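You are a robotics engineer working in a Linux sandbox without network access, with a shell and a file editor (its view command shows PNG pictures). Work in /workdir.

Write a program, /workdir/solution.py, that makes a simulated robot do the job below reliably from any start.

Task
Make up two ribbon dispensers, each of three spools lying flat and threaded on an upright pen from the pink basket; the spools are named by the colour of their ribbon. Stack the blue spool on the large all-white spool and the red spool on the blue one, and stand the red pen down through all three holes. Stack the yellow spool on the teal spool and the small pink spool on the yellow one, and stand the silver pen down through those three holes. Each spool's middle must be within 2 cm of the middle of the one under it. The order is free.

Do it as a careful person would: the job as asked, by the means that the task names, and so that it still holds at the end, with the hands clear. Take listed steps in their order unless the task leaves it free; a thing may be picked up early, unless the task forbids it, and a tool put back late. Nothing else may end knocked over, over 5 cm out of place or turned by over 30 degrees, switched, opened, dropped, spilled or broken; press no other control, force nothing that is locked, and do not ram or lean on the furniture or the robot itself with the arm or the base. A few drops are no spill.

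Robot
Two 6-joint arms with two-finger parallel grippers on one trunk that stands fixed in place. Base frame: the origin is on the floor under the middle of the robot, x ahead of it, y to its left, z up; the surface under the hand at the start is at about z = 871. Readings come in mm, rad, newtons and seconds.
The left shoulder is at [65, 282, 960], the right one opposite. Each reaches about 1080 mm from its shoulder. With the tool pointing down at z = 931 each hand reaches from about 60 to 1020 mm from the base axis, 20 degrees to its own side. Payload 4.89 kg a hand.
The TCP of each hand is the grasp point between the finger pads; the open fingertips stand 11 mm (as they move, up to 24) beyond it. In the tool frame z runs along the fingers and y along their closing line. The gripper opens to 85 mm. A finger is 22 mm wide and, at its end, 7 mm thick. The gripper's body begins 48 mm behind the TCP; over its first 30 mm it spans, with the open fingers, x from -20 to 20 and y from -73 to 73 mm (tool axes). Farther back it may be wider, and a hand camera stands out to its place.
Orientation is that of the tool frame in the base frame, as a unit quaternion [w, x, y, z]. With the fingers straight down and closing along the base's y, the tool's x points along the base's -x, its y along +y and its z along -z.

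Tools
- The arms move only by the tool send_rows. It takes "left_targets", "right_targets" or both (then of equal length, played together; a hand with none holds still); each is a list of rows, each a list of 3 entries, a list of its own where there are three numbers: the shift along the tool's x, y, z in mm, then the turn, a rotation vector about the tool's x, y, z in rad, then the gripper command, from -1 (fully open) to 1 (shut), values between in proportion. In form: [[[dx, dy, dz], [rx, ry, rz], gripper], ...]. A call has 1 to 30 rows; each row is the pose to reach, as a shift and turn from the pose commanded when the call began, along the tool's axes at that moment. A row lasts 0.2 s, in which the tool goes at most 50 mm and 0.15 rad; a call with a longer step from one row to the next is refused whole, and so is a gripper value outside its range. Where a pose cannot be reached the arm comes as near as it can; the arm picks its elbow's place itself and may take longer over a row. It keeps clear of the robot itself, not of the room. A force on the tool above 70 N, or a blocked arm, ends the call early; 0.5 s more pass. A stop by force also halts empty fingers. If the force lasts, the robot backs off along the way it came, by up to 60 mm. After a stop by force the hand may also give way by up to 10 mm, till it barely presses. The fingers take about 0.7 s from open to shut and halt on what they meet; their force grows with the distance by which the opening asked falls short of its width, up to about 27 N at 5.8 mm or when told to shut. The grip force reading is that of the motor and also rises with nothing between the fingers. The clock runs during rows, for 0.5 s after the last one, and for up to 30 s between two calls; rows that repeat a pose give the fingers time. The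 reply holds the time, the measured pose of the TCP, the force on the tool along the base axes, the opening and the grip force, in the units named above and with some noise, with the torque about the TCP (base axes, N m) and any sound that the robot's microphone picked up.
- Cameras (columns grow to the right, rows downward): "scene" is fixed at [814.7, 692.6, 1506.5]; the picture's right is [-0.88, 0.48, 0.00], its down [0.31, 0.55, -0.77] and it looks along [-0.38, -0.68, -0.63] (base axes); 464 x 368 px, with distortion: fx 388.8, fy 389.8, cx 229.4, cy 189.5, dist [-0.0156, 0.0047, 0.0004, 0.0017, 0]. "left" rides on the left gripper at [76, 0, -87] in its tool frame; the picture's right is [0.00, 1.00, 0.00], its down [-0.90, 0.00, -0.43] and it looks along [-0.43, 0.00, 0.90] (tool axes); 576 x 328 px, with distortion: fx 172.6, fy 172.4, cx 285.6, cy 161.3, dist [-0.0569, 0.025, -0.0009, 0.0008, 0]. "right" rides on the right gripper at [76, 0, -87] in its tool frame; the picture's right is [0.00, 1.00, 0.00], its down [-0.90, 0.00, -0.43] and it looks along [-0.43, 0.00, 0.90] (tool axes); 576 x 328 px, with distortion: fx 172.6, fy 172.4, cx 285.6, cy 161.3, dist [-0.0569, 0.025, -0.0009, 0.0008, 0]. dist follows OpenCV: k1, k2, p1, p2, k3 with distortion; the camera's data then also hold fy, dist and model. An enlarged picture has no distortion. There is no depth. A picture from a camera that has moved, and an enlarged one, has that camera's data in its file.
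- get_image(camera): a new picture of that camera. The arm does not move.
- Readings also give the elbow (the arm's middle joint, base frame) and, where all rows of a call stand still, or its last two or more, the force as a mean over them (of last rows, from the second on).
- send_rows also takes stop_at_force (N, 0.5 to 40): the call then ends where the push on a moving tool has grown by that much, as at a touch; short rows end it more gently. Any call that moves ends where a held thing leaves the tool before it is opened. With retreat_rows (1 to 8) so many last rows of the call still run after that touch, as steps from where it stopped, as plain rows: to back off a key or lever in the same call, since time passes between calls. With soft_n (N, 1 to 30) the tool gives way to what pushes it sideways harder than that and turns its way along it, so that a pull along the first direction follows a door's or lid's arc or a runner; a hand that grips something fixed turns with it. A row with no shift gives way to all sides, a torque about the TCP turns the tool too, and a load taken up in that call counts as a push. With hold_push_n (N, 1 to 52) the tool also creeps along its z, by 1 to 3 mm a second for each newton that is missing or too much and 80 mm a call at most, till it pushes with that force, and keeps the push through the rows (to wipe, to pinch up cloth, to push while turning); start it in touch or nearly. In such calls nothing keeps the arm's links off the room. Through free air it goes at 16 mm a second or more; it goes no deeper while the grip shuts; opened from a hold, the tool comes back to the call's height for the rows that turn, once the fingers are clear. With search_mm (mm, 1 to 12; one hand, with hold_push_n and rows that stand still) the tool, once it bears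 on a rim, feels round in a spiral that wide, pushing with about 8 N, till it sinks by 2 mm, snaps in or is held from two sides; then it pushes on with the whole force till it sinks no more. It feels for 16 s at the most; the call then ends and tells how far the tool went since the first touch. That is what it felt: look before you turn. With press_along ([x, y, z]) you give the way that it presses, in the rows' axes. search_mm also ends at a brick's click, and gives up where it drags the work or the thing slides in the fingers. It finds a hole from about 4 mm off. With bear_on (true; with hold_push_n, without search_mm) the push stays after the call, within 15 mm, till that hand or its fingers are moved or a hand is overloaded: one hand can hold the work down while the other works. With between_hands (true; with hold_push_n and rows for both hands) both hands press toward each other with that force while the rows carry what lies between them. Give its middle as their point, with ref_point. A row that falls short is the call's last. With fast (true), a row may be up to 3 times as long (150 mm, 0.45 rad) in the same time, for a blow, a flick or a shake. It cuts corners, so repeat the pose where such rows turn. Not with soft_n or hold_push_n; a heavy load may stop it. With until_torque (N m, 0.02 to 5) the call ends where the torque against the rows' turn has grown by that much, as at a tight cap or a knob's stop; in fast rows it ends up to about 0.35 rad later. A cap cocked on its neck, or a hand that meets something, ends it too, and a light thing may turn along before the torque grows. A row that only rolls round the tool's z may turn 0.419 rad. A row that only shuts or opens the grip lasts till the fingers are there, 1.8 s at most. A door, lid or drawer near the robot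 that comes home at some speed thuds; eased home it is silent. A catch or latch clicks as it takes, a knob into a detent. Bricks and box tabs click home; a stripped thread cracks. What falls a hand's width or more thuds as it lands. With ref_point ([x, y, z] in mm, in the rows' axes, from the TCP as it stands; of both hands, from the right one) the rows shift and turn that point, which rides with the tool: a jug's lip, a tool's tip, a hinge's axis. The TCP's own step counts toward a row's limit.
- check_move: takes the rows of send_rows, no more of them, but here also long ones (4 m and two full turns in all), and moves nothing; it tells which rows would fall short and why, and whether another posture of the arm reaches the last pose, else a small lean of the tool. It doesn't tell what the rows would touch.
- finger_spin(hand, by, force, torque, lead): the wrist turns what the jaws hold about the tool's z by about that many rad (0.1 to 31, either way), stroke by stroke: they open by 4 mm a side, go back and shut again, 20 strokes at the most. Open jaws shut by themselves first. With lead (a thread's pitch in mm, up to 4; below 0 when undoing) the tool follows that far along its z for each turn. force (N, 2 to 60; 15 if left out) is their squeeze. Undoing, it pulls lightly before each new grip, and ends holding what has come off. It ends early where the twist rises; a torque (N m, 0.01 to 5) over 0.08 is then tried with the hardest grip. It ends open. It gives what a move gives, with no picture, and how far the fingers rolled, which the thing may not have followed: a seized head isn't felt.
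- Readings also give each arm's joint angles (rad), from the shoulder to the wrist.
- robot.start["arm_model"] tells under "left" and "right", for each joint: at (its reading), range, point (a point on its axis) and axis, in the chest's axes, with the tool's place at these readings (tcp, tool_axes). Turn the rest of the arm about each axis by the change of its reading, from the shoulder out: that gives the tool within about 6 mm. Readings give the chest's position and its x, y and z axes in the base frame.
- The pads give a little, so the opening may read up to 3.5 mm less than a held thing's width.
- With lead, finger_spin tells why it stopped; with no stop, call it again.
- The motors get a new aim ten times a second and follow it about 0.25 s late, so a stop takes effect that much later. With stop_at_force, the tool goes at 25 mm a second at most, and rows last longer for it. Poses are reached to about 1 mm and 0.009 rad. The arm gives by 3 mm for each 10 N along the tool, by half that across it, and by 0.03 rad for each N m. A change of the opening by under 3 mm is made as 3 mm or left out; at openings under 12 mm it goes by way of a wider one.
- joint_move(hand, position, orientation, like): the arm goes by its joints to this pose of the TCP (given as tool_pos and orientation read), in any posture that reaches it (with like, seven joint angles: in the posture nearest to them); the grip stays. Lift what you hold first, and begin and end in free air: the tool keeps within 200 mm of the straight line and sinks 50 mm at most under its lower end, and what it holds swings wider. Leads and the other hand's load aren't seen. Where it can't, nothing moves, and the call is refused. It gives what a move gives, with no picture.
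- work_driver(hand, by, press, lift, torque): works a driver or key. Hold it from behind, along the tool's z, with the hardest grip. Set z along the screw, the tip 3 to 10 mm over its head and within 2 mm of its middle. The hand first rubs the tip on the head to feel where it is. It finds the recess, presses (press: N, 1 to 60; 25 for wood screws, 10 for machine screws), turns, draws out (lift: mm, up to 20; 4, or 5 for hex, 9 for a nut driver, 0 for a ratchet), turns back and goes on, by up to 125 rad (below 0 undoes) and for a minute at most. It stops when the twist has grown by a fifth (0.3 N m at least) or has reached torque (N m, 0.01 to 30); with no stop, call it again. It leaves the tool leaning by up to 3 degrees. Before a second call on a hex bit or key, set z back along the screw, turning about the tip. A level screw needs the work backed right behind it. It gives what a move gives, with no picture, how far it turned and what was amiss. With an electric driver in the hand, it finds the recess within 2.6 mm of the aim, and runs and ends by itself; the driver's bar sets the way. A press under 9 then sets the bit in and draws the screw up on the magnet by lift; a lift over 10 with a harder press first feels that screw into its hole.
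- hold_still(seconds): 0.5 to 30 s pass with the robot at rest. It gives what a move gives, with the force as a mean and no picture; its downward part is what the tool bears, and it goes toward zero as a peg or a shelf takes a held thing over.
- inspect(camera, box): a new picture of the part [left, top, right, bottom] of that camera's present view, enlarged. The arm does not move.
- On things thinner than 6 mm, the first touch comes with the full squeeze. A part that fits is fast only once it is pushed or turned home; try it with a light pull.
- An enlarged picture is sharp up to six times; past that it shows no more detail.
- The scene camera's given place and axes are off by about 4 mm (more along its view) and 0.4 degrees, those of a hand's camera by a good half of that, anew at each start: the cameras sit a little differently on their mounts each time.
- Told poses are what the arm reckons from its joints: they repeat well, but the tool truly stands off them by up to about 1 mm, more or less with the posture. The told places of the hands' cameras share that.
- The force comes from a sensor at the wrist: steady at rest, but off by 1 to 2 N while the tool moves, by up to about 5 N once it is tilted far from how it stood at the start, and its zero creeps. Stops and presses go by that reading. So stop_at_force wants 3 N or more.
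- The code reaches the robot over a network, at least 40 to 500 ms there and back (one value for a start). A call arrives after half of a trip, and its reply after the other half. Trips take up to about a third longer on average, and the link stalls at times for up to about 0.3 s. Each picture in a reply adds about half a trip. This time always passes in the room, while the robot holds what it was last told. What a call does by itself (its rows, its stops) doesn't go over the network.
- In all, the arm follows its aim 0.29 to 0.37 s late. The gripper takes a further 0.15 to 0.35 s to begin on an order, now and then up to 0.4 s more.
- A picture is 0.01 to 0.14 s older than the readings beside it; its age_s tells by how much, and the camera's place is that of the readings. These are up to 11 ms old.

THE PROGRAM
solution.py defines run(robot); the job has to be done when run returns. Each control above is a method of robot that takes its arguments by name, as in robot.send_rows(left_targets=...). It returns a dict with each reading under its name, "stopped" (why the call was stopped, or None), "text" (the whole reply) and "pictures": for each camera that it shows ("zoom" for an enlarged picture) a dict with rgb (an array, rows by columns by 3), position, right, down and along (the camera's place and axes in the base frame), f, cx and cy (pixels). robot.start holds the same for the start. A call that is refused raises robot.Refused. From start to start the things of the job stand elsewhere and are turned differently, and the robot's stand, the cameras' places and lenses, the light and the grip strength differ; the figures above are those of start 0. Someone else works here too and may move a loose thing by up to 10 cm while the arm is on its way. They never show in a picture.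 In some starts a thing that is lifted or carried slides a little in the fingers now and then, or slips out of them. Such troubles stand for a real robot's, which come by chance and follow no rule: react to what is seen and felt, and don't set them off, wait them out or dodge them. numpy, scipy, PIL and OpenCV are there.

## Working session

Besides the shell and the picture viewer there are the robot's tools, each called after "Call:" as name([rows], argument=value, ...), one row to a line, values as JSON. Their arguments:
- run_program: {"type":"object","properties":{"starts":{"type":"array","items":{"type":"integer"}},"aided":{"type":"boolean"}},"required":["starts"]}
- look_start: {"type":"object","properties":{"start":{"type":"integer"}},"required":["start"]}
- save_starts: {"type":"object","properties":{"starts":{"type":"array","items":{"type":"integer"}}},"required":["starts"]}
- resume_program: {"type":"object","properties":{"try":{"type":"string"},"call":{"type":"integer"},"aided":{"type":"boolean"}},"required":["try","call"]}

Start 0 reads:
time_s: 0.0
left_tool_pos: [616.1, 307.7, 1140.0]
left_orientation: [0.0, -0.001, 1.0, 0.0]
left_ft_force: [0.0, 0.0, 0.0]
left_ft_torque: [0.0, 0.0, 0.0]
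left_grip_width: 85.2
left_gripper_force: 0.0
left_joint angles: [-0.04, 0.14, 0.0, 1.428, 1.569, 1.571, -0.037]
left_elbow: [120.1, 415.2, 1381.2]
right_tool_pos: [513.3, -225.8, 1179.1]
right_orientation: [0.0, 0.0, 1.0, -0.001]
right_ft_force: [0.0, 0.0, 0.0]
right_ft_torque: [0.0, 0.0, 0.0]
right_grip_width: 85.2
right_gripper_force: 0.1
right_joint angles: [0.131, -0.037, 0.0, 1.515, 1.478, 1.573, 0.129]
right_elbow: [43.0, -415.1, 1384.9]
chest position: [0.0, -0.0, 959.9]
chest axes: [[1.0, -0.0002, 0.0], [0.0002, 1.0, 0.0], [0.0, 0.0, 1.0]]
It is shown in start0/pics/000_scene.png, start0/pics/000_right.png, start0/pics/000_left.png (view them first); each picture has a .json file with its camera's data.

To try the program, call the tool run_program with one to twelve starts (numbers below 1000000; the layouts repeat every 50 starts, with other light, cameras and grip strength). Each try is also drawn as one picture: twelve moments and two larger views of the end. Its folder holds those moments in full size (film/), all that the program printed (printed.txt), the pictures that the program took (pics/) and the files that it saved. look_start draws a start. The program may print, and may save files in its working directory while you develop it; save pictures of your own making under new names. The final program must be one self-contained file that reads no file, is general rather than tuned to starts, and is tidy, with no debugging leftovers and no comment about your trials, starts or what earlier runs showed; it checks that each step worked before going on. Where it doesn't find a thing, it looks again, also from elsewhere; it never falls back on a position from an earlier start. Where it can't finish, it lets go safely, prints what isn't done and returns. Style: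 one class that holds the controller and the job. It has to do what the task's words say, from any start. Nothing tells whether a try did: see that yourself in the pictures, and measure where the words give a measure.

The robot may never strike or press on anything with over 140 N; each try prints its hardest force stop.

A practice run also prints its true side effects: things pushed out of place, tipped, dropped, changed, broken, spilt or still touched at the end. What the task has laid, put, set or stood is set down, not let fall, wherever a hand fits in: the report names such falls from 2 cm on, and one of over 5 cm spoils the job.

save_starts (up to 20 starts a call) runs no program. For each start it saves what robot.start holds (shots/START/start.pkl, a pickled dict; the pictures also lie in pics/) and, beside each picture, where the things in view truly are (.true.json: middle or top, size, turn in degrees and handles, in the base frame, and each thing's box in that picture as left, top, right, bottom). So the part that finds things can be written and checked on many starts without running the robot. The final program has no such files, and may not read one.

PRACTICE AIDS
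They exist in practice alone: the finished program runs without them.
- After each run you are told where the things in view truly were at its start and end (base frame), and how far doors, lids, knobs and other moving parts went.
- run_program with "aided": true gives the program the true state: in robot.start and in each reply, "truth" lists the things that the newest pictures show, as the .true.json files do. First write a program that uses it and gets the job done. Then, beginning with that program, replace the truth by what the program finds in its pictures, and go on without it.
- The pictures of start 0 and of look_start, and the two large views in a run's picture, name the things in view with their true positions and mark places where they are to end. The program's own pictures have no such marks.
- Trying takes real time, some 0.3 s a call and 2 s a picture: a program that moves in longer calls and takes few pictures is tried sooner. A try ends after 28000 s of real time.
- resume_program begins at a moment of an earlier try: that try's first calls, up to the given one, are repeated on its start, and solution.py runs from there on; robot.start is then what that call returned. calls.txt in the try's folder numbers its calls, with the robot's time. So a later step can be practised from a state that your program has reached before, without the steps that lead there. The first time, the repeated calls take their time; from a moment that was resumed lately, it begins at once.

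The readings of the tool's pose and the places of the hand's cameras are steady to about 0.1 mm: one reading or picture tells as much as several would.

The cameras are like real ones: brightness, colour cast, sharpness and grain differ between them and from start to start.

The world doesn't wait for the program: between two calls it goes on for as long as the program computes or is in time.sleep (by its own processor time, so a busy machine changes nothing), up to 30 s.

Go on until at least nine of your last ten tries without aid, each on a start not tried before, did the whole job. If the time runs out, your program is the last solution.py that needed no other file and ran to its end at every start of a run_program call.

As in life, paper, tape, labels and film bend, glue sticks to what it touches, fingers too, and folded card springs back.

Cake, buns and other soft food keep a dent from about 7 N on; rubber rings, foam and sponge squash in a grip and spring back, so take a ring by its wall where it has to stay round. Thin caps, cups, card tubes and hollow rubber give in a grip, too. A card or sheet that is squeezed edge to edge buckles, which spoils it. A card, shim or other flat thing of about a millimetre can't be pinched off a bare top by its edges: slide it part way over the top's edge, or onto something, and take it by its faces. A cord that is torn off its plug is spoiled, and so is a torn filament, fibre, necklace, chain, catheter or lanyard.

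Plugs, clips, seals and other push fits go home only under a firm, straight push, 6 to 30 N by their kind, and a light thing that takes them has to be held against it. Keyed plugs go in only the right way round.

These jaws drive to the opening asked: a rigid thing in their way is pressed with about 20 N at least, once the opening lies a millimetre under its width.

```bash
cd /workdir; ls -laR . | head -50; cat start0/pics/*.json; nproc; free -g; python3 -V; pip list 2>/dev/null
```

```text
.:
total 16
drwxr-xr-x  4 agent agent 4096 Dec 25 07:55 .
drwxr-xr-x 22 root  root  4096 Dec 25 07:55 ..
drwxr-xr-x  2 agent agent 4096 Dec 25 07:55 pics
drwxr-xr-x  3 agent agent 4096 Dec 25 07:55 start0

./pics:
total 8
drwxr-xr-x 2 agent agent 4096 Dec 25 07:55 .
drwxr-xr-x 4 agent agent 4096 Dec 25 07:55 ..

./start0:
total 12
drwxr-xr-x 3 agent agent 4096 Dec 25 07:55 .
drwxr-xr-x 4 agent agent 4096 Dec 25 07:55 ..
drwxr-xr-x 2 agent agent 4096 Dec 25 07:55 pics

./start0/pics:
total 848
drwxr-xr-x 2 agent agent   4096 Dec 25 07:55 .
drwxr-xr-x 3 agent agent   4096 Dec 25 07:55 ..
-rw-r--r-- 1 agent agent    270 Jan  1  1970 000_left.json
-rw-r--r-- 1 agent agent 265321 Jan  1  1970 000_left.png
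-rw-r--r-- 1 agent agent    273 Jan  1  1970 000_right.json
-rw-r--r-- 1 agent agent 285718 Jan  1  1970 000_right.png
-rw-r--r-- 1 agent agent    272 Jan  1  1970 000_scene.json
-rw-r--r-- 1 agent agent 292868 Jan  1  1970 000_scene.png
{"position": [540.5, 307.6, 1226.7], "right": [-0.0015, 1.0, -0.0005], "down": [0.902, 0.0015, 0.4317], "along": [0.4317, 0.0002, -0.902], "f": 172.6, "cx": 285.6, "cy": 161.3, "fy": 172.4, "dist": [-0.0569, 0.025, -0.0009, 0.0008, 0], "model": "radial", "age_s": 0.098}{"position": [438.2, -226.9, 1266.2], "right": [0.0004, 1.0, -0.0013], "down": [0.9019, 0.0002, 0.4319], "along": [0.4319, -0.0013, -0.9019], "f": 172.6, "cx": 285.6, "cy": 161.3, "fy": 172.4, "dist": [-0.0569, 0.025, -0.0009, 0.0008, 0], "model": "radial", "age_s": 0.115}{"position": [814.7, 692.6, 1506.5], "right": [-0.8751, 0.484, 0.0], "down": [0.3059, 0.5531, -0.7749], "along": [-0.375, -0.6781, -0.6321], "f": 388.8, "cx": 229.4, "cy": 189.5, "fy": 389.8, "dist": [-0.0156, 0.0047, 0.0004, 0.0017, 0], "model": "radial", "age_s": 0.097}2
               total        used        free      shared  buff/cache   available
Mem:               3           0           3           0           0           3
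Swap:              0           0           0
Python 3.13.15
```

View /workdir/start0/pics/000_scene.png

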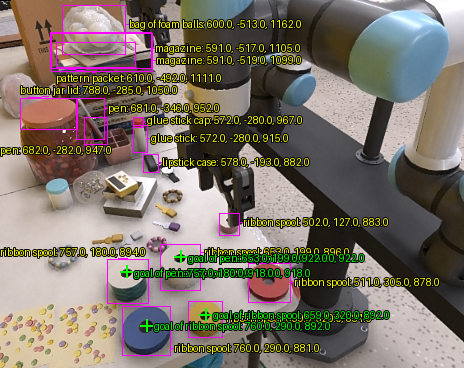

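View /workdir/start0/pics/000_right.png

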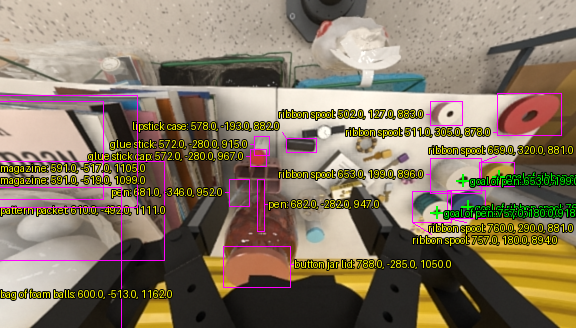

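View /workdir/start0/pics/000_left.png

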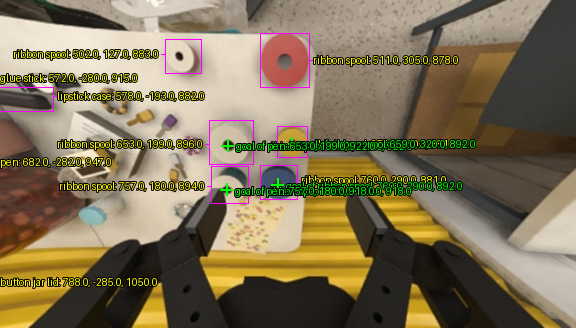

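Call:
save_starts(starts=[0,1,2,3,4,5,6,7,8,9,10,11,12,13,14,15,16,17,18,19])

```text
shots/0: start.pkl, pics/000_scene.true.json, pics/000_right.true.json, pics/000_left.true.json
shots/1: start.pkl, pics/000_scene.true.json, pics/000_right.true.json, pics/000_left.true.json
shots/2: start.pkl, pics/000_scene.true.json, pics/000_right.true.json, pics/000_left.true.json
shots/3: start.pkl, pics/000_scene.true.json, pics/000_right.true.json, pics/000_left.true.json
shots/4: start.pkl, pics/000_scene.true.json, pics/000_right.true.json, pics/000_left.true.json
shots/5: start.pkl, pics/000_scene.true.json, pics/000_right.true.json, pics/000_left.true.json
shots/6: start.pkl, pics/000_scene.true.json, pics/000_right.true.json, pics/000_left.true.json
shots/7: start.pkl, pics/000_scene.true.json, pics/000_right.true.json, pics/000_left.true.json
shots/8: start.pkl, pics/000_scene.true.json, pics/000_right.true.json, pics/000_left.true.json
shots/9: start.pkl, pics/000_scene.true.json, pics/000_right.true.json, pics/000_left.true.json
shots/10: start.pkl, pics/000_scene.true.json, pics/000_right.true.json, pics/000_left.true.json
shots/11: start.pkl, pics/000_scene.true.json, pics/000_right.true.json, pics/000_left.true.json
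shots/12: start.pkl, pics/000_scene.true.json, pics/000_right.true.json, pics/000_left.true.json
shots/13: start.pkl, pics/000_scene.true.json, pics/000_right.true.json, pics/000_left.true.json
shots/14: start.pkl, pics/000_scene.true.json, pics/000_right.true.json, pics/000_left.true.json
shots/15: start.pkl, pics/000_scene.true.json, pics/000_right.true.json, pics/000_left.true.json
shots/16: start.pkl, pics/000_scene.true.json, pics/000_right.true.json, pics/000_left.true.json
shots/17: start.pkl, pics/000_scene.true.json, pics/000_right.true.json, pics/000_left.true.json
shots/18: start.pkl, pics/000_scene.true.json, pics/000_right.true.json, pics/000_left.true.json
shots/19: start.pkl, pics/000_scene.true.json, pics/000_right.true.json, pics/000_left.true.json
```

```bash
cd /workdir; ls shots/0/pics; cat shots/0/pics/000_scene.true.json; echo; python3 -c "
import pickle
d=pickle.load(open('shots/0/start.pkl','rb'))
for k,v in d.items():
    if k=='pictures':
        for c,p in v.items(): print(c,{a:(b if a!='rgb' else b.shape) for a,b in p.items()})
    else: print(k,repr(v))
import scipy,cv2,numpy,PIL
print(scipy.__version__,cv2.__version__,numpy.__version__)
"; python3 -c "import matplotlib" ; python3 -c "import torch"; python3 -c "import sklearn"; which gcc g++
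```

```text
000_left.json
000_left.png
000_left.true.json
000_right.json
000_right.png
000_right.true.json
000_scene.json
000_scene.png
000_scene.true.json
{"time_s": 0.0, "things": [{"name": "ribbon spool", "centre": [760.0, 290.0, 881.0], "size": [84.0, 80.0, 20.0], "yaw": -90.0, "tilt": 0, "foot_top_z": [871.0, 891.0], "box": [122, 306, 170, 355]}, {"name": "ribbon spool", "centre": [653.0, 199.0, 896.0], "size": [76.0, 72.0, 50.0], "yaw": -153.0, "tilt": 0, "foot_top_z": [871.0, 921.0], "box": [160, 244, 200, 290]}, {"name": "ribbon spool", "centre": [511.0, 305.0, 878.0], "size": [84.0, 80.0, 14.0], "yaw": -136.0, "tilt": 0, "foot_top_z": [871.0, 885.0], "box": [248, 263, 290, 302]}, {"name": "ribbon spool", "centre": [659.0, 320.0, 881.0], "size": [62.0, 59.0, 20.0], "yaw": 121.0, "tilt": 0, "foot_top_z": [871.0, 891.0], "box": [188, 301, 222, 337]}, {"name": "ribbon spool", "centre": [757.0, 180.0, 894.0], "size": [72.0, 68.0, 45.0], "yaw": 88.0, "tilt": 1, "foot_top_z": [871.0, 917.0], "box": [107, 259, 148, 303]}, {"name": "ribbon spool", "centre": [502.0, 127.0, 883.0], "size": [48.0, 46.0, 24.0], "yaw": 163.0, "tilt": 0, "foot_top_z": [871.0, 895.0], "box": [219, 213, 239, 235]}, {"name": "pen", "centre": [681.0, -346.0, 952.0], "size": [9.0, 8.0, 170.0], "yaw": -98.0, "tilt": 28, "foot_top_z": [874.0, 1030.0], "box": [76, 98, 104, 139]}, {"name": "pen", "centre": [682.0, -282.0, 947.0], "size": [9.0, 8.0, 150.0], "yaw": -91.0, "tilt": 20, "foot_top_z": [875.0, 1018.0], "box": [84, 117, 107, 144]}, {"name": "glue stick cap", "centre": [572.0, -280.0, 967.0], "size": [29.0, 29.0, 16.0], "yaw": -90.0, "tilt": 0, "foot_top_z": [959.0, 975.0], "box": [133, 117, 143, 127]}, {"name": "glue stick", "centre": [572.0, -280.0, 915.0], "size": [27.0, 27.0, 88.0], "yaw":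 -90.0, "tilt": 0, "foot_top_z": [871.0, 959.0], "box": [133, 125, 147, 152]}, {"name": "pattern packet", "centre": [610.0, -492.0, 1111.0], "size": [200.0, 150.0, 5.0], "yaw": -76.0, "tilt": 0, "foot_top_z": [1108.0, 1113.0], "box": [56, 42, 135, 67]}, {"name": "bag of foam balls", "centre": [600.0, -513.0, 1162.0], "size": [276.0, 150.0, 98.0], "yaw": -90.0, "tilt": 0, "foot_top_z": [1113.0, 1211.0], "box": [62, 5, 125, 54]}, {"name": "lipstick case", "centre": [578.0, -193.0, 882.0], "size": [70.0, 28.0, 22.0], "yaw": -96.0, "tilt": 0, "foot_top_z": [871.0, 893.0], "box": [143, 154, 158, 172]}, {"name": "button jar lid", "centre": [788.0, -285.0, 1050.0], "size": [132.0, 132.0, 16.0], "yaw": -90.0, "tilt": 0, "foot_top_z": [1042.0, 1058.0], "box": [20, 98, 77, 129]}, {"name": "magazine", "centre": [591.0, -517.0, 1105.0], "size": [190.0, 250.0, 6.0], "yaw": -88.0, "tilt": 0, "foot_top_z": [1102.0, 1108.0], "box": [50, 32, 151, 68]}, {"name": "magazine", "centre": [591.0, -519.0, 1099.0], "size": [205.0, 260.0, 7.0], "yaw": -94.0, "tilt": 0, "foot_top_z": [1095.0, 1102.0], "box": [51, 33, 152, 71]}]}
stopped None
text 'time_s: 0.0\nleft_tool_pos: [616.1, 307.7, 1140.0]\nleft_orientation: [0.0, -0.001, 1.0, 0.0]\nleft_ft_force: [0.0, 0.0, 0.0]\nleft_ft_torque: [0.0, 0.0, 0.0]\nleft_grip_width: 85.2\nleft_gripper_force: 0.0\nleft_joint angles: [-0.04, 0.14, 0.0, 1.428, 1.569, 1.571, -0.037]\nleft_elbow: [120.1, 415.2, 1381.2]\nright_tool_pos: [513.3, -225.8, 1179.1]\nright_orientation: [0.0, 0.0, 1.0, -0.001]\nright_ft_force: [0.0, 0.0, 0.0]\nright_ft_torque: [0.0, 0.0, 0.0]\nright_grip_width: 85.2\nright_gripper_force: 0.1\nright_joint angles: [0.131, -0.037, 0.0, 1.515, 1.478, 1.573, 0.129]\nright_elbow: [43.0, -415.1, 1384.9]\nchest position: [0.0, -0.0, 959.9]\nchest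 axes: [[1.0, -0.0002, 0.0], [0.0002, 1.0, 0.0], [0.0, 0.0, 1.0]]'
time_s 0.0
left_tool_pos [616.1, 307.7, 1140.0]
left_orientation [0.0, -0.001, 1.0, 0.0]
left_ft_force [0.0, 0.0, 0.0]
left_ft_torque [0.0, 0.0, 0.0]
left_grip_width 85.2
left_gripper_force 0.0
left_joint angles [-0.04, 0.14, 0.0, 1.428, 1.569, 1.571, -0.037]
left_elbow [120.1, 415.2, 1381.2]
right_tool_pos [513.3, -225.8, 1179.1]
right_orientation [0.0, 0.0, 1.0, -0.001]
right_ft_force [0.0, 0.0, 0.0]
right_ft_torque [0.0, 0.0, 0.0]
right_grip_width 85.2
right_gripper_force 0.1
right_joint angles [0.131, -0.037, 0.0, 1.515, 1.478, 1.573, 0.129]
right_elbow [43.0, -415.1, 1384.9]
chest position [0.0, -0.0, 959.9]
chest axes [[1.0, -0.0002, 0.0], [0.0002, 1.0, 0.0], [0.0, 0.0, 1.0]]
scene {'position': array([ 814.7,  692.6, 1506.5]), 'right': array([-0.8751,  0.484 ,  0.    ]), 'down': array([ 0.3059,  0.5531, -0.7749]), 'along': array([-0.375 , -0.6781, -0.6321]), 'f': 388.8, 'cx': 229.4, 'cy': 189.5, 'fy': 389.8, 'dist': array([-0.0156,  0.0047,  0.0004,  0.0017,  0.    ]), 'model': 'radial', 'age_s': 0.097, 'rgb': (368, 464, 3)}
right {'position': array([ 438.2, -226.9, 1266.2]), 'right': array([ 4.0e-04,  1.0e+00, -1.3e-03]), 'down': array([9.019e-01, 2.000e-04, 4.319e-01]), 'along': array([ 0.4319, -0.0013, -0.9019]), 'f': 172.6, 'cx': 285.6, 'cy': 161.3, 'fy': 172.4, 'dist': array([-0.0569,  0.025 , -0.0009,  0.0008,  0.    ]), 'model': 'radial', 'age_s': 0.115, 'rgb': (328, 576, 3)}
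left {'position': array([ 540.5,  307.6, 1226.7]), 'right': array([-1.5e-03,  1.0e+00, -5.0e-04]), 'down': array([0.902 , 0.0015, 0.4317]), 'along': array([ 4.317e-01,  2.000e-04, -9.020e-01]), 'f': 172.6, 'cx': 285.6, 'cy': 161.3, 'fy': 172.4, 'dist': array([-0.0569,  0.025 , -0.0009,  0.0008,  0.    ]), 'model': 'radial', 'age_s': 0.098, 'rgb': (328, 576, 3)}
arm_model {'left': {'at': [-0.03944, 0.1398, 0.0, 1.42785, 1.56835, 1.57115, -0.03718], 'range': [[-2.96706, 2.96706], [-1.65806, 1.95477], [0.0, 0.0], [0.03491, 2.86234], [-1.15192, 4.76475], [-2.96706, 2.96706], [-3.05433, 3.05433]], 'point': [[60.0, 420.0, 0.0], [65.5, 282.1, 0.0], [65.5, 282.1, 0.0], [119.5, 415.3, 420.9], [511.2, 430.8, 422.1], [516.2, 303.9, 422.1], [616.2, 307.9, 322.1]], 'axis': [[0.0, 0.0, -1.0], [-0.0395, 0.9992, 0.0], [0.0, 0.0, 0.0], [-0.0395, 0.9992, 0.0], [0.0395, -0.9992, 0.0], [0.9992, 0.0395, 0.0006], [-0.0006, -0.0004, 1.0]], 'slides': [False, False, False, False, False, False, False], 'tcp': [616.3, 308.0, 180.1], 'tool_axes': [[-1.0, -0.0023, -0.0006], [-0.0023, 1.0, 0.0004], [0.0006, 0.0004, -1.0]]}, 'right': {'at': [0.1302, -0.03718, 0.0, 1.51495, 1.47847, 1.57184, 0.12985], 'range': [[-2.96706, 2.96706], [-1.65806, 1.95477], [0.0, 0.0], [0.03491, 2.86234], [-1.15192, 4.76475], [-2.96706, 2.96706], [-3.05433, 3.05433]], 'point': [[60.0, -420.0, 0.0], [42.1, -283.2, 0.0], [42.1, -283.2, 0.0], [43.4, -415.1, 424.7], [430.4, -364.4, 461.1], [413.9, -238.5, 461.1], [513.2, -225.6, 361.2]], 'axis': [[0.0, 0.0, 1.0], [-0.1299, 0.9915, 0.0], [0.0, 0.0, 0.0], [-0.1299, 0.9915, 0.0], [0.1299, -0.9915, 0.0], [-0.9915, -0.1299, -0.0007], [0.0008, -0.0009, -1.0]], 'slides': [False, False, False, False, False, False, False], 'tcp': [513.3, -225.7, 219.1], 'tool_axes': [[-1.0, -0.0004, -0.0008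], [-0.0004, 1.0, -0.0009], [0.0008, -0.0009, -1.0]]}}
1.16.1 4.12.0 2.3.5Traceback (most recent call last):
  File "<string>", line 1, in <module>
    import matplotlib
ModuleNotFoundError: No module named 'matplotlib'
Traceback (most recent call last):
  File "<string>", line 1, in <module>
    import torch
ModuleNotFoundError: No module named 'torch'
Traceback (most recent call last):
  File "<string>", line 1, in <module>
    import sklearn
ModuleNotFoundError: No module named 'sklearn'
which: no gcc in (/usr/local/sbin:/usr/local/bin:/usr/sbin:/usr/bin:/sbin:/bin)
which: no g++ in (/usr/local/sbin:/usr/local/bin:/usr/sbin:/usr/bin:/sbin:/bin)
```

Call:
save_starts(starts=[20,21,22,23,24,25,26,27,28,29])

```text
shots/20: start.pkl, pics/000_scene.true.json, pics/000_right.true.json, pics/000_left.true.json
shots/21: start.pkl, pics/000_scene.true.json, pics/000_right.true.json, pics/000_left.true.json
shots/22: start.pkl, pics/000_scene.true.json, pics/000_right.true.json, pics/000_left.true.json
shots/23: start.pkl, pics/000_scene.true.json, pics/000_right.true.json, pics/000_left.true.json
shots/24: start.pkl, pics/000_scene.true.json, pics/000_right.true.json, pics/000_left.true.json
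shots/25: start.pkl, pics/000_scene.true.json, pics/000_right.true.json, pics/000_left.true.json
shots/26: start.pkl, pics/000_scene.true.json, pics/000_right.true.json, pics/000_left.true.json
shots/27: start.pkl, pics/000_scene.true.json, pics/000_right.true.json, pics/000_left.true.json
shots/28: start.pkl, pics/000_scene.true.json, pics/000_right.true.json, pics/000_left.true.json
shots/29: start.pkl, pics/000_scene.true.json, pics/000_right.true.json, pics/000_left.true.json
```

```bash
cd /workdir; mkdir -p tmp; cat > tmp/tab.py <<'E'
import json,pickle,glob,numpy as np
for s in range(30):
    d=pickle.load(open(f'shots/{s}/start.pkl','rb'))
    th={}
    for c in ('scene','left','right'):
        for t in json.load(open(f'shots/{s}/pics/000_{c}.true.json'))['things']:
            th[(t['name'],tuple(t['centre']))]=t
    print(s,'L',d['left_tool_pos'],'R',d['right_tool_pos'],'chest',d['chest position'],d['chest axes'][0],'cam',d['pictures']['scene']['position'])
    for (n,c),t in sorted(th.items(),key=lambda k:(k[0][0],k[1]['size'])):
        if n in('ribbon spool','pen') or s<3 or n in ('button jar lid','glue stick cap'): print('    ',n,c,t['size'],t['yaw'],t['tilt'],t['foot_top_z'])
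E
python3 tmp/tab.py | head -150
python3 -c "
from PIL import Image
for c in ('scene','left','right'):
    ims=[Image.open(f'shots/{s}/pics/000_{c}.png') for s in range(9)]
    w,h=ims[0].size
    M=Image.new('RGB',(w*3,h*3))
    for i,m in enumerate(ims): M.paste(m,(i%3*w,i//3*h))
    M.save(f'tmp/m_{c}.png')
"
```

```text
0 L [616.1, 307.7, 1140.0] R [513.3, -225.8, 1179.1] chest [0.0, -0.0, 959.9] [1.0, -0.0002, 0.0] cam [ 814.7  692.6 1506.5]
     bag of foam balls (600.0, -513.0, 1162.0) [276.0, 150.0, 98.0] -90.0 0 [1113.0, 1211.0]
     button jar lid (788.0, -285.0, 1050.0) [132.0, 132.0, 16.0] -90.0 0 [1042.0, 1058.0]
     glue stick (572.0, -280.0, 915.0) [27.0, 27.0, 88.0] -90.0 0 [871.0, 959.0]
     glue stick cap (572.0, -280.0, 967.0) [29.0, 29.0, 16.0] -90.0 0 [959.0, 975.0]
     lipstick case (578.0, -193.0, 882.0) [70.0, 28.0, 22.0] -96.0 0 [871.0, 893.0]
     magazine (591.0, -517.0, 1105.0) [190.0, 250.0, 6.0] -88.0 0 [1102.0, 1108.0]
     magazine (591.0, -519.0, 1099.0) [205.0, 260.0, 7.0] -94.0 0 [1095.0, 1102.0]
     pattern packet (610.0, -492.0, 1111.0) [200.0, 150.0, 5.0] -76.0 0 [1108.0, 1113.0]
     pen (682.0, -282.0, 947.0) [9.0, 8.0, 150.0] -91.0 20 [875.0, 1018.0]
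     pen (681.0, -346.0, 952.0) [9.0, 8.0, 170.0] -98.0 28 [874.0, 1030.0]
     ribbon spool (502.0, 127.0, 883.0) [48.0, 46.0, 24.0] 163.0 0 [871.0, 895.0]
     ribbon spool (659.0, 320.0, 881.0) [62.0, 59.0, 20.0] 121.0 0 [871.0, 891.0]
     ribbon spool (757.0, 180.0, 894.0) [72.0, 68.0, 45.0] 88.0 1 [871.0, 917.0]
     ribbon spool (653.0, 199.0, 896.0) [76.0, 72.0, 50.0] -153.0 0 [871.0, 921.0]
     ribbon spool (511.0, 305.0, 878.0) [84.0, 80.0, 14.0] -136.0 0 [871.0, 885.0]
     ribbon spool (760.0, 290.0, 881.0) [84.0, 80.0, 20.0] -90.0 0 [871.0, 891.0]
1 L [560.6, 262.0, 1138.7] R [508.7, -234.4, 1215.4] chest [0.1, 0.1, 960.0] [1.0, -0.0002, 0.0] cam [ 949.4  383.1 1751.1]
     bag of foam balls (700.0, -513.0, 1162.0) [276.0, 150.0, 98.0] -90.0 0 [1113.0, 1211.0]
     glue stick (672.0, -280.0, 915.0) [27.0, 27.0, 88.0] -90.0 0 [871.0, 959.0]
     glue stick cap (672.0, -280.0, 967.0) [29.0, 29.0, 16.0] -90.0 0 [959.0, 975.0]
     key (729.0, 52.0, 876.0) [68.0, 22.0, 11.0] -50.0 0 [871.0, 882.0]
     magazine (691.0, -517.0, 1105.0) [190.0, 250.0, 6.0] -88.0 0 [1102.0, 1108.0]
     magazine (691.0, -519.0, 1099.0) [205.0, 260.0, 7.0] -94.0 0 [1095.0, 1102.0]
     magazine (691.0, -527.0, 1091.0) [215.0, 260.0, 8.0] -94.0 0 [1087.0, 1095.0]
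     pattern packet (710.0, -492.0, 1111.0) [200.0, 150.0, 5.0] -76.0 0 [1108.0, 1113.0]
     pen (782.0, -282.0, 947.0) [9.0, 8.0, 150.0] -91.0 20 [875.0, 1018.0]
     pen (781.0, -346.0, 952.0) [9.0, 8.0, 170.0] -98.0 28 [874.0, 1030.0]
     ribbon spool (613.0, 80.0, 883.0) [48.0, 46.0, 24.0] 179.0 0 [871.0, 895.0]
     ribbon spool (761.0, 212.0, 881.0) [62.0, 59.0, 20.0] 90.0 0 [871.0, 891.0]
     ribbon spool (870.0, 160.0, 893.0) [72.0, 68.0, 45.0] -90.0 0 [871.0, 916.0]
     ribbon spool (679.0, 179.0, 896.0) [76.0, 72.0, 50.0] 92.0 0 [871.0, 921.0]
     ribbon spool (620.0, 280.0, 878.0) [84.0, 80.0, 14.0] -90.0 0 [871.0, 885.0]
     ribbon spool (851.0, 258.0, 881.0) [84.0, 80.0, 20.0] -5.0 0 [871.0, 891.0]
2 L [589.9, 192.2, 1133.3] R [519.6, -210.1, 1142.2] chest [0.0, -0.2, 960.1] [1.0, -0.0002, 0.0] cam [ 841.5  647.7 1477.7]
     clasp box (686.0, -130.0, 928.0) [70.0, 50.0, 18.0] -75.0 0 [919.0, 937.0]
     glue stick (572.0, -330.0, 915.0) [27.0, 27.0, 88.0] -90.0 0 [871.0, 959.0]
     glue stick cap (572.0, -330.0, 967.0) [29.0, 29.0, 16.0] -90.0 0 [959.0, 975.0]
     lipstick case (578.0, -243.0, 882.0) [70.0, 28.0, 22.0] -96.0 0 [871.0, 893.0]
     pen (682.0, -332.0, 947.0) [9.0, 8.0, 150.0] -91.0 20 [875.0, 1018.0]
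     pen (681.0, -396.0, 952.0) [9.0, 8.0, 170.0] -98.0 28 [874.0, 1030.0]
     pin box (684.0, -128.0, 908.0) [80.0, 55.0, 22.0] -40.0 0 [897.0, 919.0]
     ribbon spool (554.0, 106.0, 883.0) [48.0, 46.0, 24.0] 5.0 0 [871.0, 895.0]
     ribbon spool (625.0, 276.0, 881.0) [62.0, 59.0, 20.0] 155.0 0 [871.0, 891.0]
     ribbon spool (770.0, 110.0, 893.0) [72.0, 68.0, 45.0] -90.0 0 [871.0, 916.0]
     ribbon spool (630.0, 140.0, 896.0) [76.0, 72.0, 50.0] -90.0 0 [871.0, 921.0]
     ribbon spool (515.0, 258.0, 878.0) [84.0, 80.0, 14.0] -54.0 0 [871.0, 885.0]
     ribbon spool (760.0, 240.0, 881.0) [84.0, 80.0, 20.0] -90.0 0 [871.0, 891.0]
     wired bead ring (669.0, 51.0, 877.0) [54.0, 47.0, 16.0] -70.0 0 [869.0, 885.0]
     wired bead ring (576.0, -85.0, 877.0) [60.0, 53.0, 16.0] -90.0 0 [869.0, 885.0]
     wristwatch (548.0, -189.0, 877.0) [100.0, 34.0, 12.0] -82.0 0 [871.0, 882.0]
3 L [375.4, 629.8, 1139.6] R [452.1, -143.6, 1227.8] chest [-0.1, 0.1, 960.0] [1.0, -0.0002, 0.0] cam [ 957.5 1236.3 1804. ]
     glue stick cap (672.0, -280.0, 967.0) [29.0, 29.0, 16.0] -90.0 0 [959.0, 975.0]
     pen (782.0, -282.0, 947.0) [9.0, 8.0, 150.0] -91.0 20 [875.0, 1018.0]
     pen (781.0, -346.0, 952.0) [9.0, 8.0, 170.0] -98.0 28 [874.0, 1030.0]
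     ribbon spool (609.0, 124.0, 883.0) [48.0, 46.0, 24.0] 131.0 0 [871.0, 895.0]
     ribbon spool (748.0, 304.0, 881.0) [62.0, 59.0, 20.0] 39.0 0 [871.0, 891.0]
     ribbon spool (877.0, 142.0, 893.0) [72.0, 68.0, 45.0] -3.0 0 [871.0, 916.0]
     ribbon spool (730.0, 190.0, 896.0) [76.0, 72.0, 50.0] -90.0 0 [871.0, 921.0]
     ribbon spool (615.0, 295.0, 878.0) [84.0, 80.0, 14.0] 93.0 0 [871.0, 885.0]
     ribbon spool (860.0, 268.0, 881.0) [84.0, 80.0, 20.0] 88.0 0 [871.0, 891.0]
4 L [463.0, 316.2, 1140.5] R [463.6, -98.9, 1192.7] chest [-0.2, -0.0, 960.1] [1.0, -0.0002, 0.0] cam [ 902.5  589.8 1650.8]
     glue stick cap (572.0, -230.0, 967.0) [29.0, 29.0, 16.0] -90.0 0 [959.0, 975.0]
     pen (682.0, -232.0, 947.0) [9.0, 8.0, 150.0] -91.0 20 [875.0, 1018.0]
     pen (681.0, -296.0, 952.0) [9.0, 8.0, 170.0] -98.0 28 [874.0, 1030.0]
     ribbon spool (516.0, 101.0, 883.0) [48.0, 46.0, 24.0] -161.0 0 [871.0, 895.0]
     ribbon spool (608.0, 371.0, 881.0) [62.0, 59.0, 20.0] 0.0 0 [871.0, 891.0]
     ribbon spool (785.0, 196.0, 893.0) [72.0, 68.0, 45.0] 158.0 0 [871.0, 916.0]
     ribbon spool (630.0, 240.0, 896.0) [76.0, 72.0, 50.0] -90.0 0 [871.0, 921.0]
     ribbon spool (513.0, 314.0, 878.0) [84.0, 80.0, 14.0] -98.0 0 [871.0, 885.0]
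     ribbon spool (740.0, 351.0, 881.0) [84.0, 80.0, 20.0] 121.0 0 [871.0, 891.0]
5 L [520.8, 207.6, 1198.8] R [513.8, -225.6, 1225.4] chest [-0.1, 0.2, 960.0] [1.0, -0.0002, 0.0] cam [ 980.4  367.6 1770.3]
     glue stick cap (672.0, -280.0, 967.0) [29.0, 29.0, 16.0] -90.0 0 [959.0, 975.0]
     pen (782.0, -282.0, 947.0) [9.0, 8.0, 150.0] -91.0 20 [875.0, 1018.0]
     pen (781.0, -346.0, 952.0) [9.0, 8.0, 170.0] -98.0 28 [874.0, 1030.0]
     ribbon spool (653.0, 107.0, 883.0) [48.0, 46.0, 24.0] -158.0 0 [871.0, 895.0]
     ribbon spool (737.0, 286.0, 881.0) [62.0, 59.0, 20.0] -137.0 0 [871.0, 891.0]
     ribbon spool (870.0, 160.0, 893.0) [72.0, 68.0, 45.0] -90.0 0 [871.0, 916.0]
     ribbon spool (730.0, 190.0, 896.0) [76.0, 72.0, 50.0] -90.0 0 [871.0, 921.0]
     ribbon spool (615.0, 208.0, 878.0) [84.0, 80.0, 14.0] 165.0 0 [871.0, 885.0]
     ribbon spool (845.0, 285.0, 881.0) [84.0, 80.0, 20.0] -92.0 0 [871.0, 891.0]
6 L [509.9, 232.6, 1184.4] R [535.4, -165.9, 1186.1] chest [-0.0, -0.0, 960.0] [1.0, -0.0002, 0.0] cam [ 617.8  687.8 1679.7]
     glue stick cap (672.0, -230.0, 967.0) [29.0, 29.0, 16.0] -90.0 0 [959.0, 975.0]
     pen (782.0, -232.0, 947.0) [9.0, 8.0, 150.0] -91.0 20 [875.0, 1018.0]
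     pen (781.0, -296.0, 952.0) [9.0, 8.0, 170.0] -98.0 28 [874.0, 1030.0]
     ribbon spool (625.0, 190.0, 883.0) [48.0, 46.0, 24.0] -103.0 0 [871.0, 895.0]
     ribbon spool (741.0, 339.0, 881.0) [62.0, 59.0, 20.0] -16.0 0 [871.0, 891.0]
     ribbon spool (870.0, 210.0, 893.0) [72.0, 68.0, 45.0] -90.0 0 [871.0, 916.0]
     ribbon spool (730.0, 240.0, 896.0) [76.0, 72.0, 50.0] -90.0 0 [871.0, 921.0]
     ribbon spool (616.0, 359.0, 878.0) [84.0, 80.0, 14.0] -52.0 0 [871.0, 885.0]
     ribbon spool (864.0, 360.0, 881.0) [84.0, 80.0, 20.0] -30.0 0 [871.0, 891.0]
7 L [433.7, 192.4, 1240.7] R [461.5, -107.6, 1161.6] chest [-0.1, -0.0, 960.0] [1.0, 0.0, 0.0] cam [ 713.2 -519.4 1713.3]
     glue stick cap (622.0, -230.0, 967.0) [29.0, 29.0, 16.0] -90.0 0 [959.0, 975.0]
     pen (732.0, -232.0, 947.0) [9.0, 8.0, 150.0] -91.0 20 [875.0, 1018.0]
     pen (731.0, -296.0, 952.0) [9.0, 8.0, 170.0] -98.0 28 [874.0, 1030.0]
     ribbon spool (563.0, 172.0, 883.0) [48.0, 46.0, 24.0] 73.0 0 [871.0, 895.0]
     ribbon spool (688.0, 379.0, 881.0) [62.0, 59.0, 20.0] 171.0 0 [871.0, 891.0]
     ribbon spool (846.0, 187.0, 893.0) [72.0, 68.0, 45.0] -178.0 0 [871.0, 916.0]
     ribbon spool (680.0, 240.0, 896.0) [76.0, 72.0, 50.0] -90.0 0 [871.0, 921.0]
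     ribbon spool (575.0, 307.0, 878.0) [84.0, 80.0, 14.0] 7.0 0 [871.0, 885.0]
     ribbon spool (810.0, 304.0, 881.0) [84.0, 80.0, 20.0] -1.0 0 [871.0, 891.0]
8 L [436.3, 185.5, 1237.8] R [526.5, -193.7, 1150.6] chest [0.0, 0.1, 959.8] [1.0, -0.0002, 0.0] cam [ 577.8  706.3 1475.9]
     glue stick cap (622.0, -330.0, 967.0) [29.0, 29.0, 16.0] -90.0 0 [959.0, 975.0]
     pen (732.0, -332.0, 947.0) [9.0, 8.0, 150.0] -91.0 20 [875.0, 1018.0]
     pen (731.0, -396.0, 952.0) [9.0, 8.0, 170.0] -98.0 28 [874.0, 1030.0]
     ribbon spool (570.0, 71.0, 883.0) [48.0, 46.0, 24.0] -170.0 0 [871.0, 895.0]
     ribbon spool (675.0, 276.0, 881.0) [62.0, 59.0, 20.0] -97.0 0 [871.0, 891.0]
     ribbon spool (820.0, 110.0, 893.0) [72.0, 68.0, 45.0] -90.0 0 [871.0, 916.0]
     ribbon spool (680.0, 140.0, 896.0) [76.0, 72.0, 50.0] -90.0 0 [871.0, 921.0]
     ribbon spool (567.0, 257.0, 878.0) [84.0, 80.0, 14.0] -63.0 0 [871.0, 885.0]
     ribbon spool (814.0, 228.0, 881.0) [84.0, 80.0, 20.0] 168.0 0 [871.0, 891.0]
9 L [513.1, 328.2, 1187.1] R [528.9, -185.5, 1172.5] chest [-0.1, -0.0, 960.0] [1.0, 0.0, 0.0] cam [ 533.8 1043.9 1766. ]
     glue stick cap (622.0, -230.0, 967.0) [29.0, 29.0, 16.0] -90.0 0 [959.0, 975.0]
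     pen (732.0, -232.0, 947.0) [9.0, 8.0, 150.0] -91.0 20 [875.0, 1018.0]
     pen (731.0, -296.0, 952.0) [9.0, 8.0, 170.0] -98.0 28 [874.0, 1030.0]
     ribbon spool (564.0, 131.0, 883.0) [48.0, 46.0, 24.0] -34.0 0 [871.0, 895.0]
     ribbon spool (715.0, 370.0, 881.0) [62.0, 59.0, 20.0] -144.0 0 [871.0, 891.0]
     ribbon spool (807.0, 218.0, 893.0) [72.0, 68.0, 45.0] 98.0 0 [871.0, 916.0]
     ribbon spool (686.0, 266.0, 896.0) [76.0, 72.0, 50.0] -20.0 0 [871.0, 921.0]
     ribbon spool (570.0, 330.0, 878.0) [84.0, 80.0, 14.0] -90.0 0 [871.0, 885.0]
     ribbon spool (810.0, 340.0, 881.0) [84.0, 80.0, 20.0] -90.0 0 [871.0, 891.0]
10 L [489.0, 273.4, 1169.3] R [512.5, -226.6, 1205.0] chest [0.1, 0.1, 960.0] [1.0, -0.0002, 0.0] cam [ 891.4 -477.6 1760.5]
     glue stick cap (672.0, -280.0, 967.0) [29.0, 29.0, 16.0] -90.0 0 [959.0, 975.0]
     pen (782.0, -282.0, 947.0) [9.0, 8.0, 150.0] -91.0 20 [875.0, 1018.0]
     pen (781.0, -346.0, 952.0) [9.0, 8.0, 170.0] -98.0 28 [874.0, 1030.0]
     ribbon spool (628.0, 91.0, 883.0) [48.0, 46.0, 24.0] 142.0 0 [871.0, 895.0]
     ribbon spool (741.0, 319.0, 881.0) [62.0, 59.0, 20.0] -74.0 0 [871.0, 891.0]
     ribbon spool (889.0, 151.0, 893.0) [72.0, 68.0, 45.0] 180.0 0 [871.0, 916.0]
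     ribbon spool (754.0, 200.0, 896.0) [76.0, 72.0, 50.0] -136.0 0 [871.0, 921.0]
     ribbon spool (630.0, 304.0, 878.0) [84.0, 80.0, 14.0] -157.0 0 [871.0, 885.0]
     ribbon spool (860.0, 290.0, 881.0) [84.0, 80.0, 20.0] -90.0 0 [871.0, 891.0]
11 L [525.9, 285.0, 1165.8] R [542.1, -143.1, 1168.9] chest [0.1, 0.1, 960.1] [1.0, -0.0002, 0.0] cam [ 722.1  534.2 1734.7]
     glue stick cap (622.0, -280.0, 967.0) [29.0, 29.0, 16.0] -90.0 0 [959.0, 975.0]
     pen (732.0, -282.0, 947.0) [9.0, 8.0, 150.0] -91.0 20 [875.0, 1018.0]
     pen (731.0, -346.0, 952.0) [9.0, 8.0, 170.0] -98.0 28 [874.0, 1030.0]
     ribbon spool (587.0, 67.0, 883.0) [48.0, 46.0, 24.0] 132.0 0 [871.0, 895.0]
     ribbon spool (705.0, 330.0, 881.0) [62.0, 59.0, 20.0] 168.0 0 [871.0, 891.0]
     ribbon spool (820.0, 160.0, 893.0) [72.0, 68.0, 45.0] -90.0 0 [871.0, 916.0]
     ribbon spool (667.0, 204.0, 896.0) [76.0, 72.0, 50.0] -86.0 0 [871.0, 921.0]
     ribbon spool (570.0, 280.0, 878.0) [84.0, 80.0, 14.0] -90.0 0 [871.0, 885.0]
     ribbon spool (810.0, 290.0, 881.0) [84.0, 80.0, 20.0] -90.0 0 [871.0, 891.0]
12 L [523.0, 202.3, 1134.9] R [522.9, -202.5, 1137.7] chest [0.1, 0.1, 960.1] [1.0, -0.0002, 0.0] cam [ 921.2 -501.6 1724.4]
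     glue stick cap (622.0, -280.0, 967.0) [29.0, 29.0, 16.0] -90.0 0 [959.0, 975.0]
     pen (732.0, -282.0, 947.0) [9.0, 8.0, 150.0] -91.0 20 [875.0, 1018.0]
     pen (731.0, -346.0, 952.0) [9.0, 8.0, 170.0] -98.0 28 [874.0, 1030.0]
     ribbon spool (600.0, 155.0, 883.0) [48.0, 46.0, 24.0] 120.0 0 [871.0, 895.0]
     ribbon spool (665.0, 290.0, 881.0) [62.0, 59.0, 20.0] -178.0 0 [871.0, 891.0]
     ribbon spool (840.0, 146.0, 893.0) [72.0, 68.0, 45.0] 142.0 0 [871.0, 916.0]
     ribbon spool (680.0, 190.0, 896.0) [76.0, 72.0, 50.0] -90.0 0 [871.0, 921.0]
     ribbon spool (570.0, 280.0, 878.0) [84.0, 80.0, 14.0] -90.0 0 [871.0, 885.0]Traceback (most recent call last):
  File "/workdir/tmp/tab.py", line 10, in <module>
    if n in('ribbon spool','pen') or s<3 or n in ('button jar lid','glue stick cap'): print('    ',n,c,t['size'],t['yaw'],t['tilt'],t['foot_top_z'])
                                                                                      ~~~~~^^^^^^^^^^^^^^^^^^^^^^^^^^^^^^^^^^^^^^^^^^^^^^^^^^^^^^^^^
BrokenPipeError: [Errno 32] Broken pipe
```

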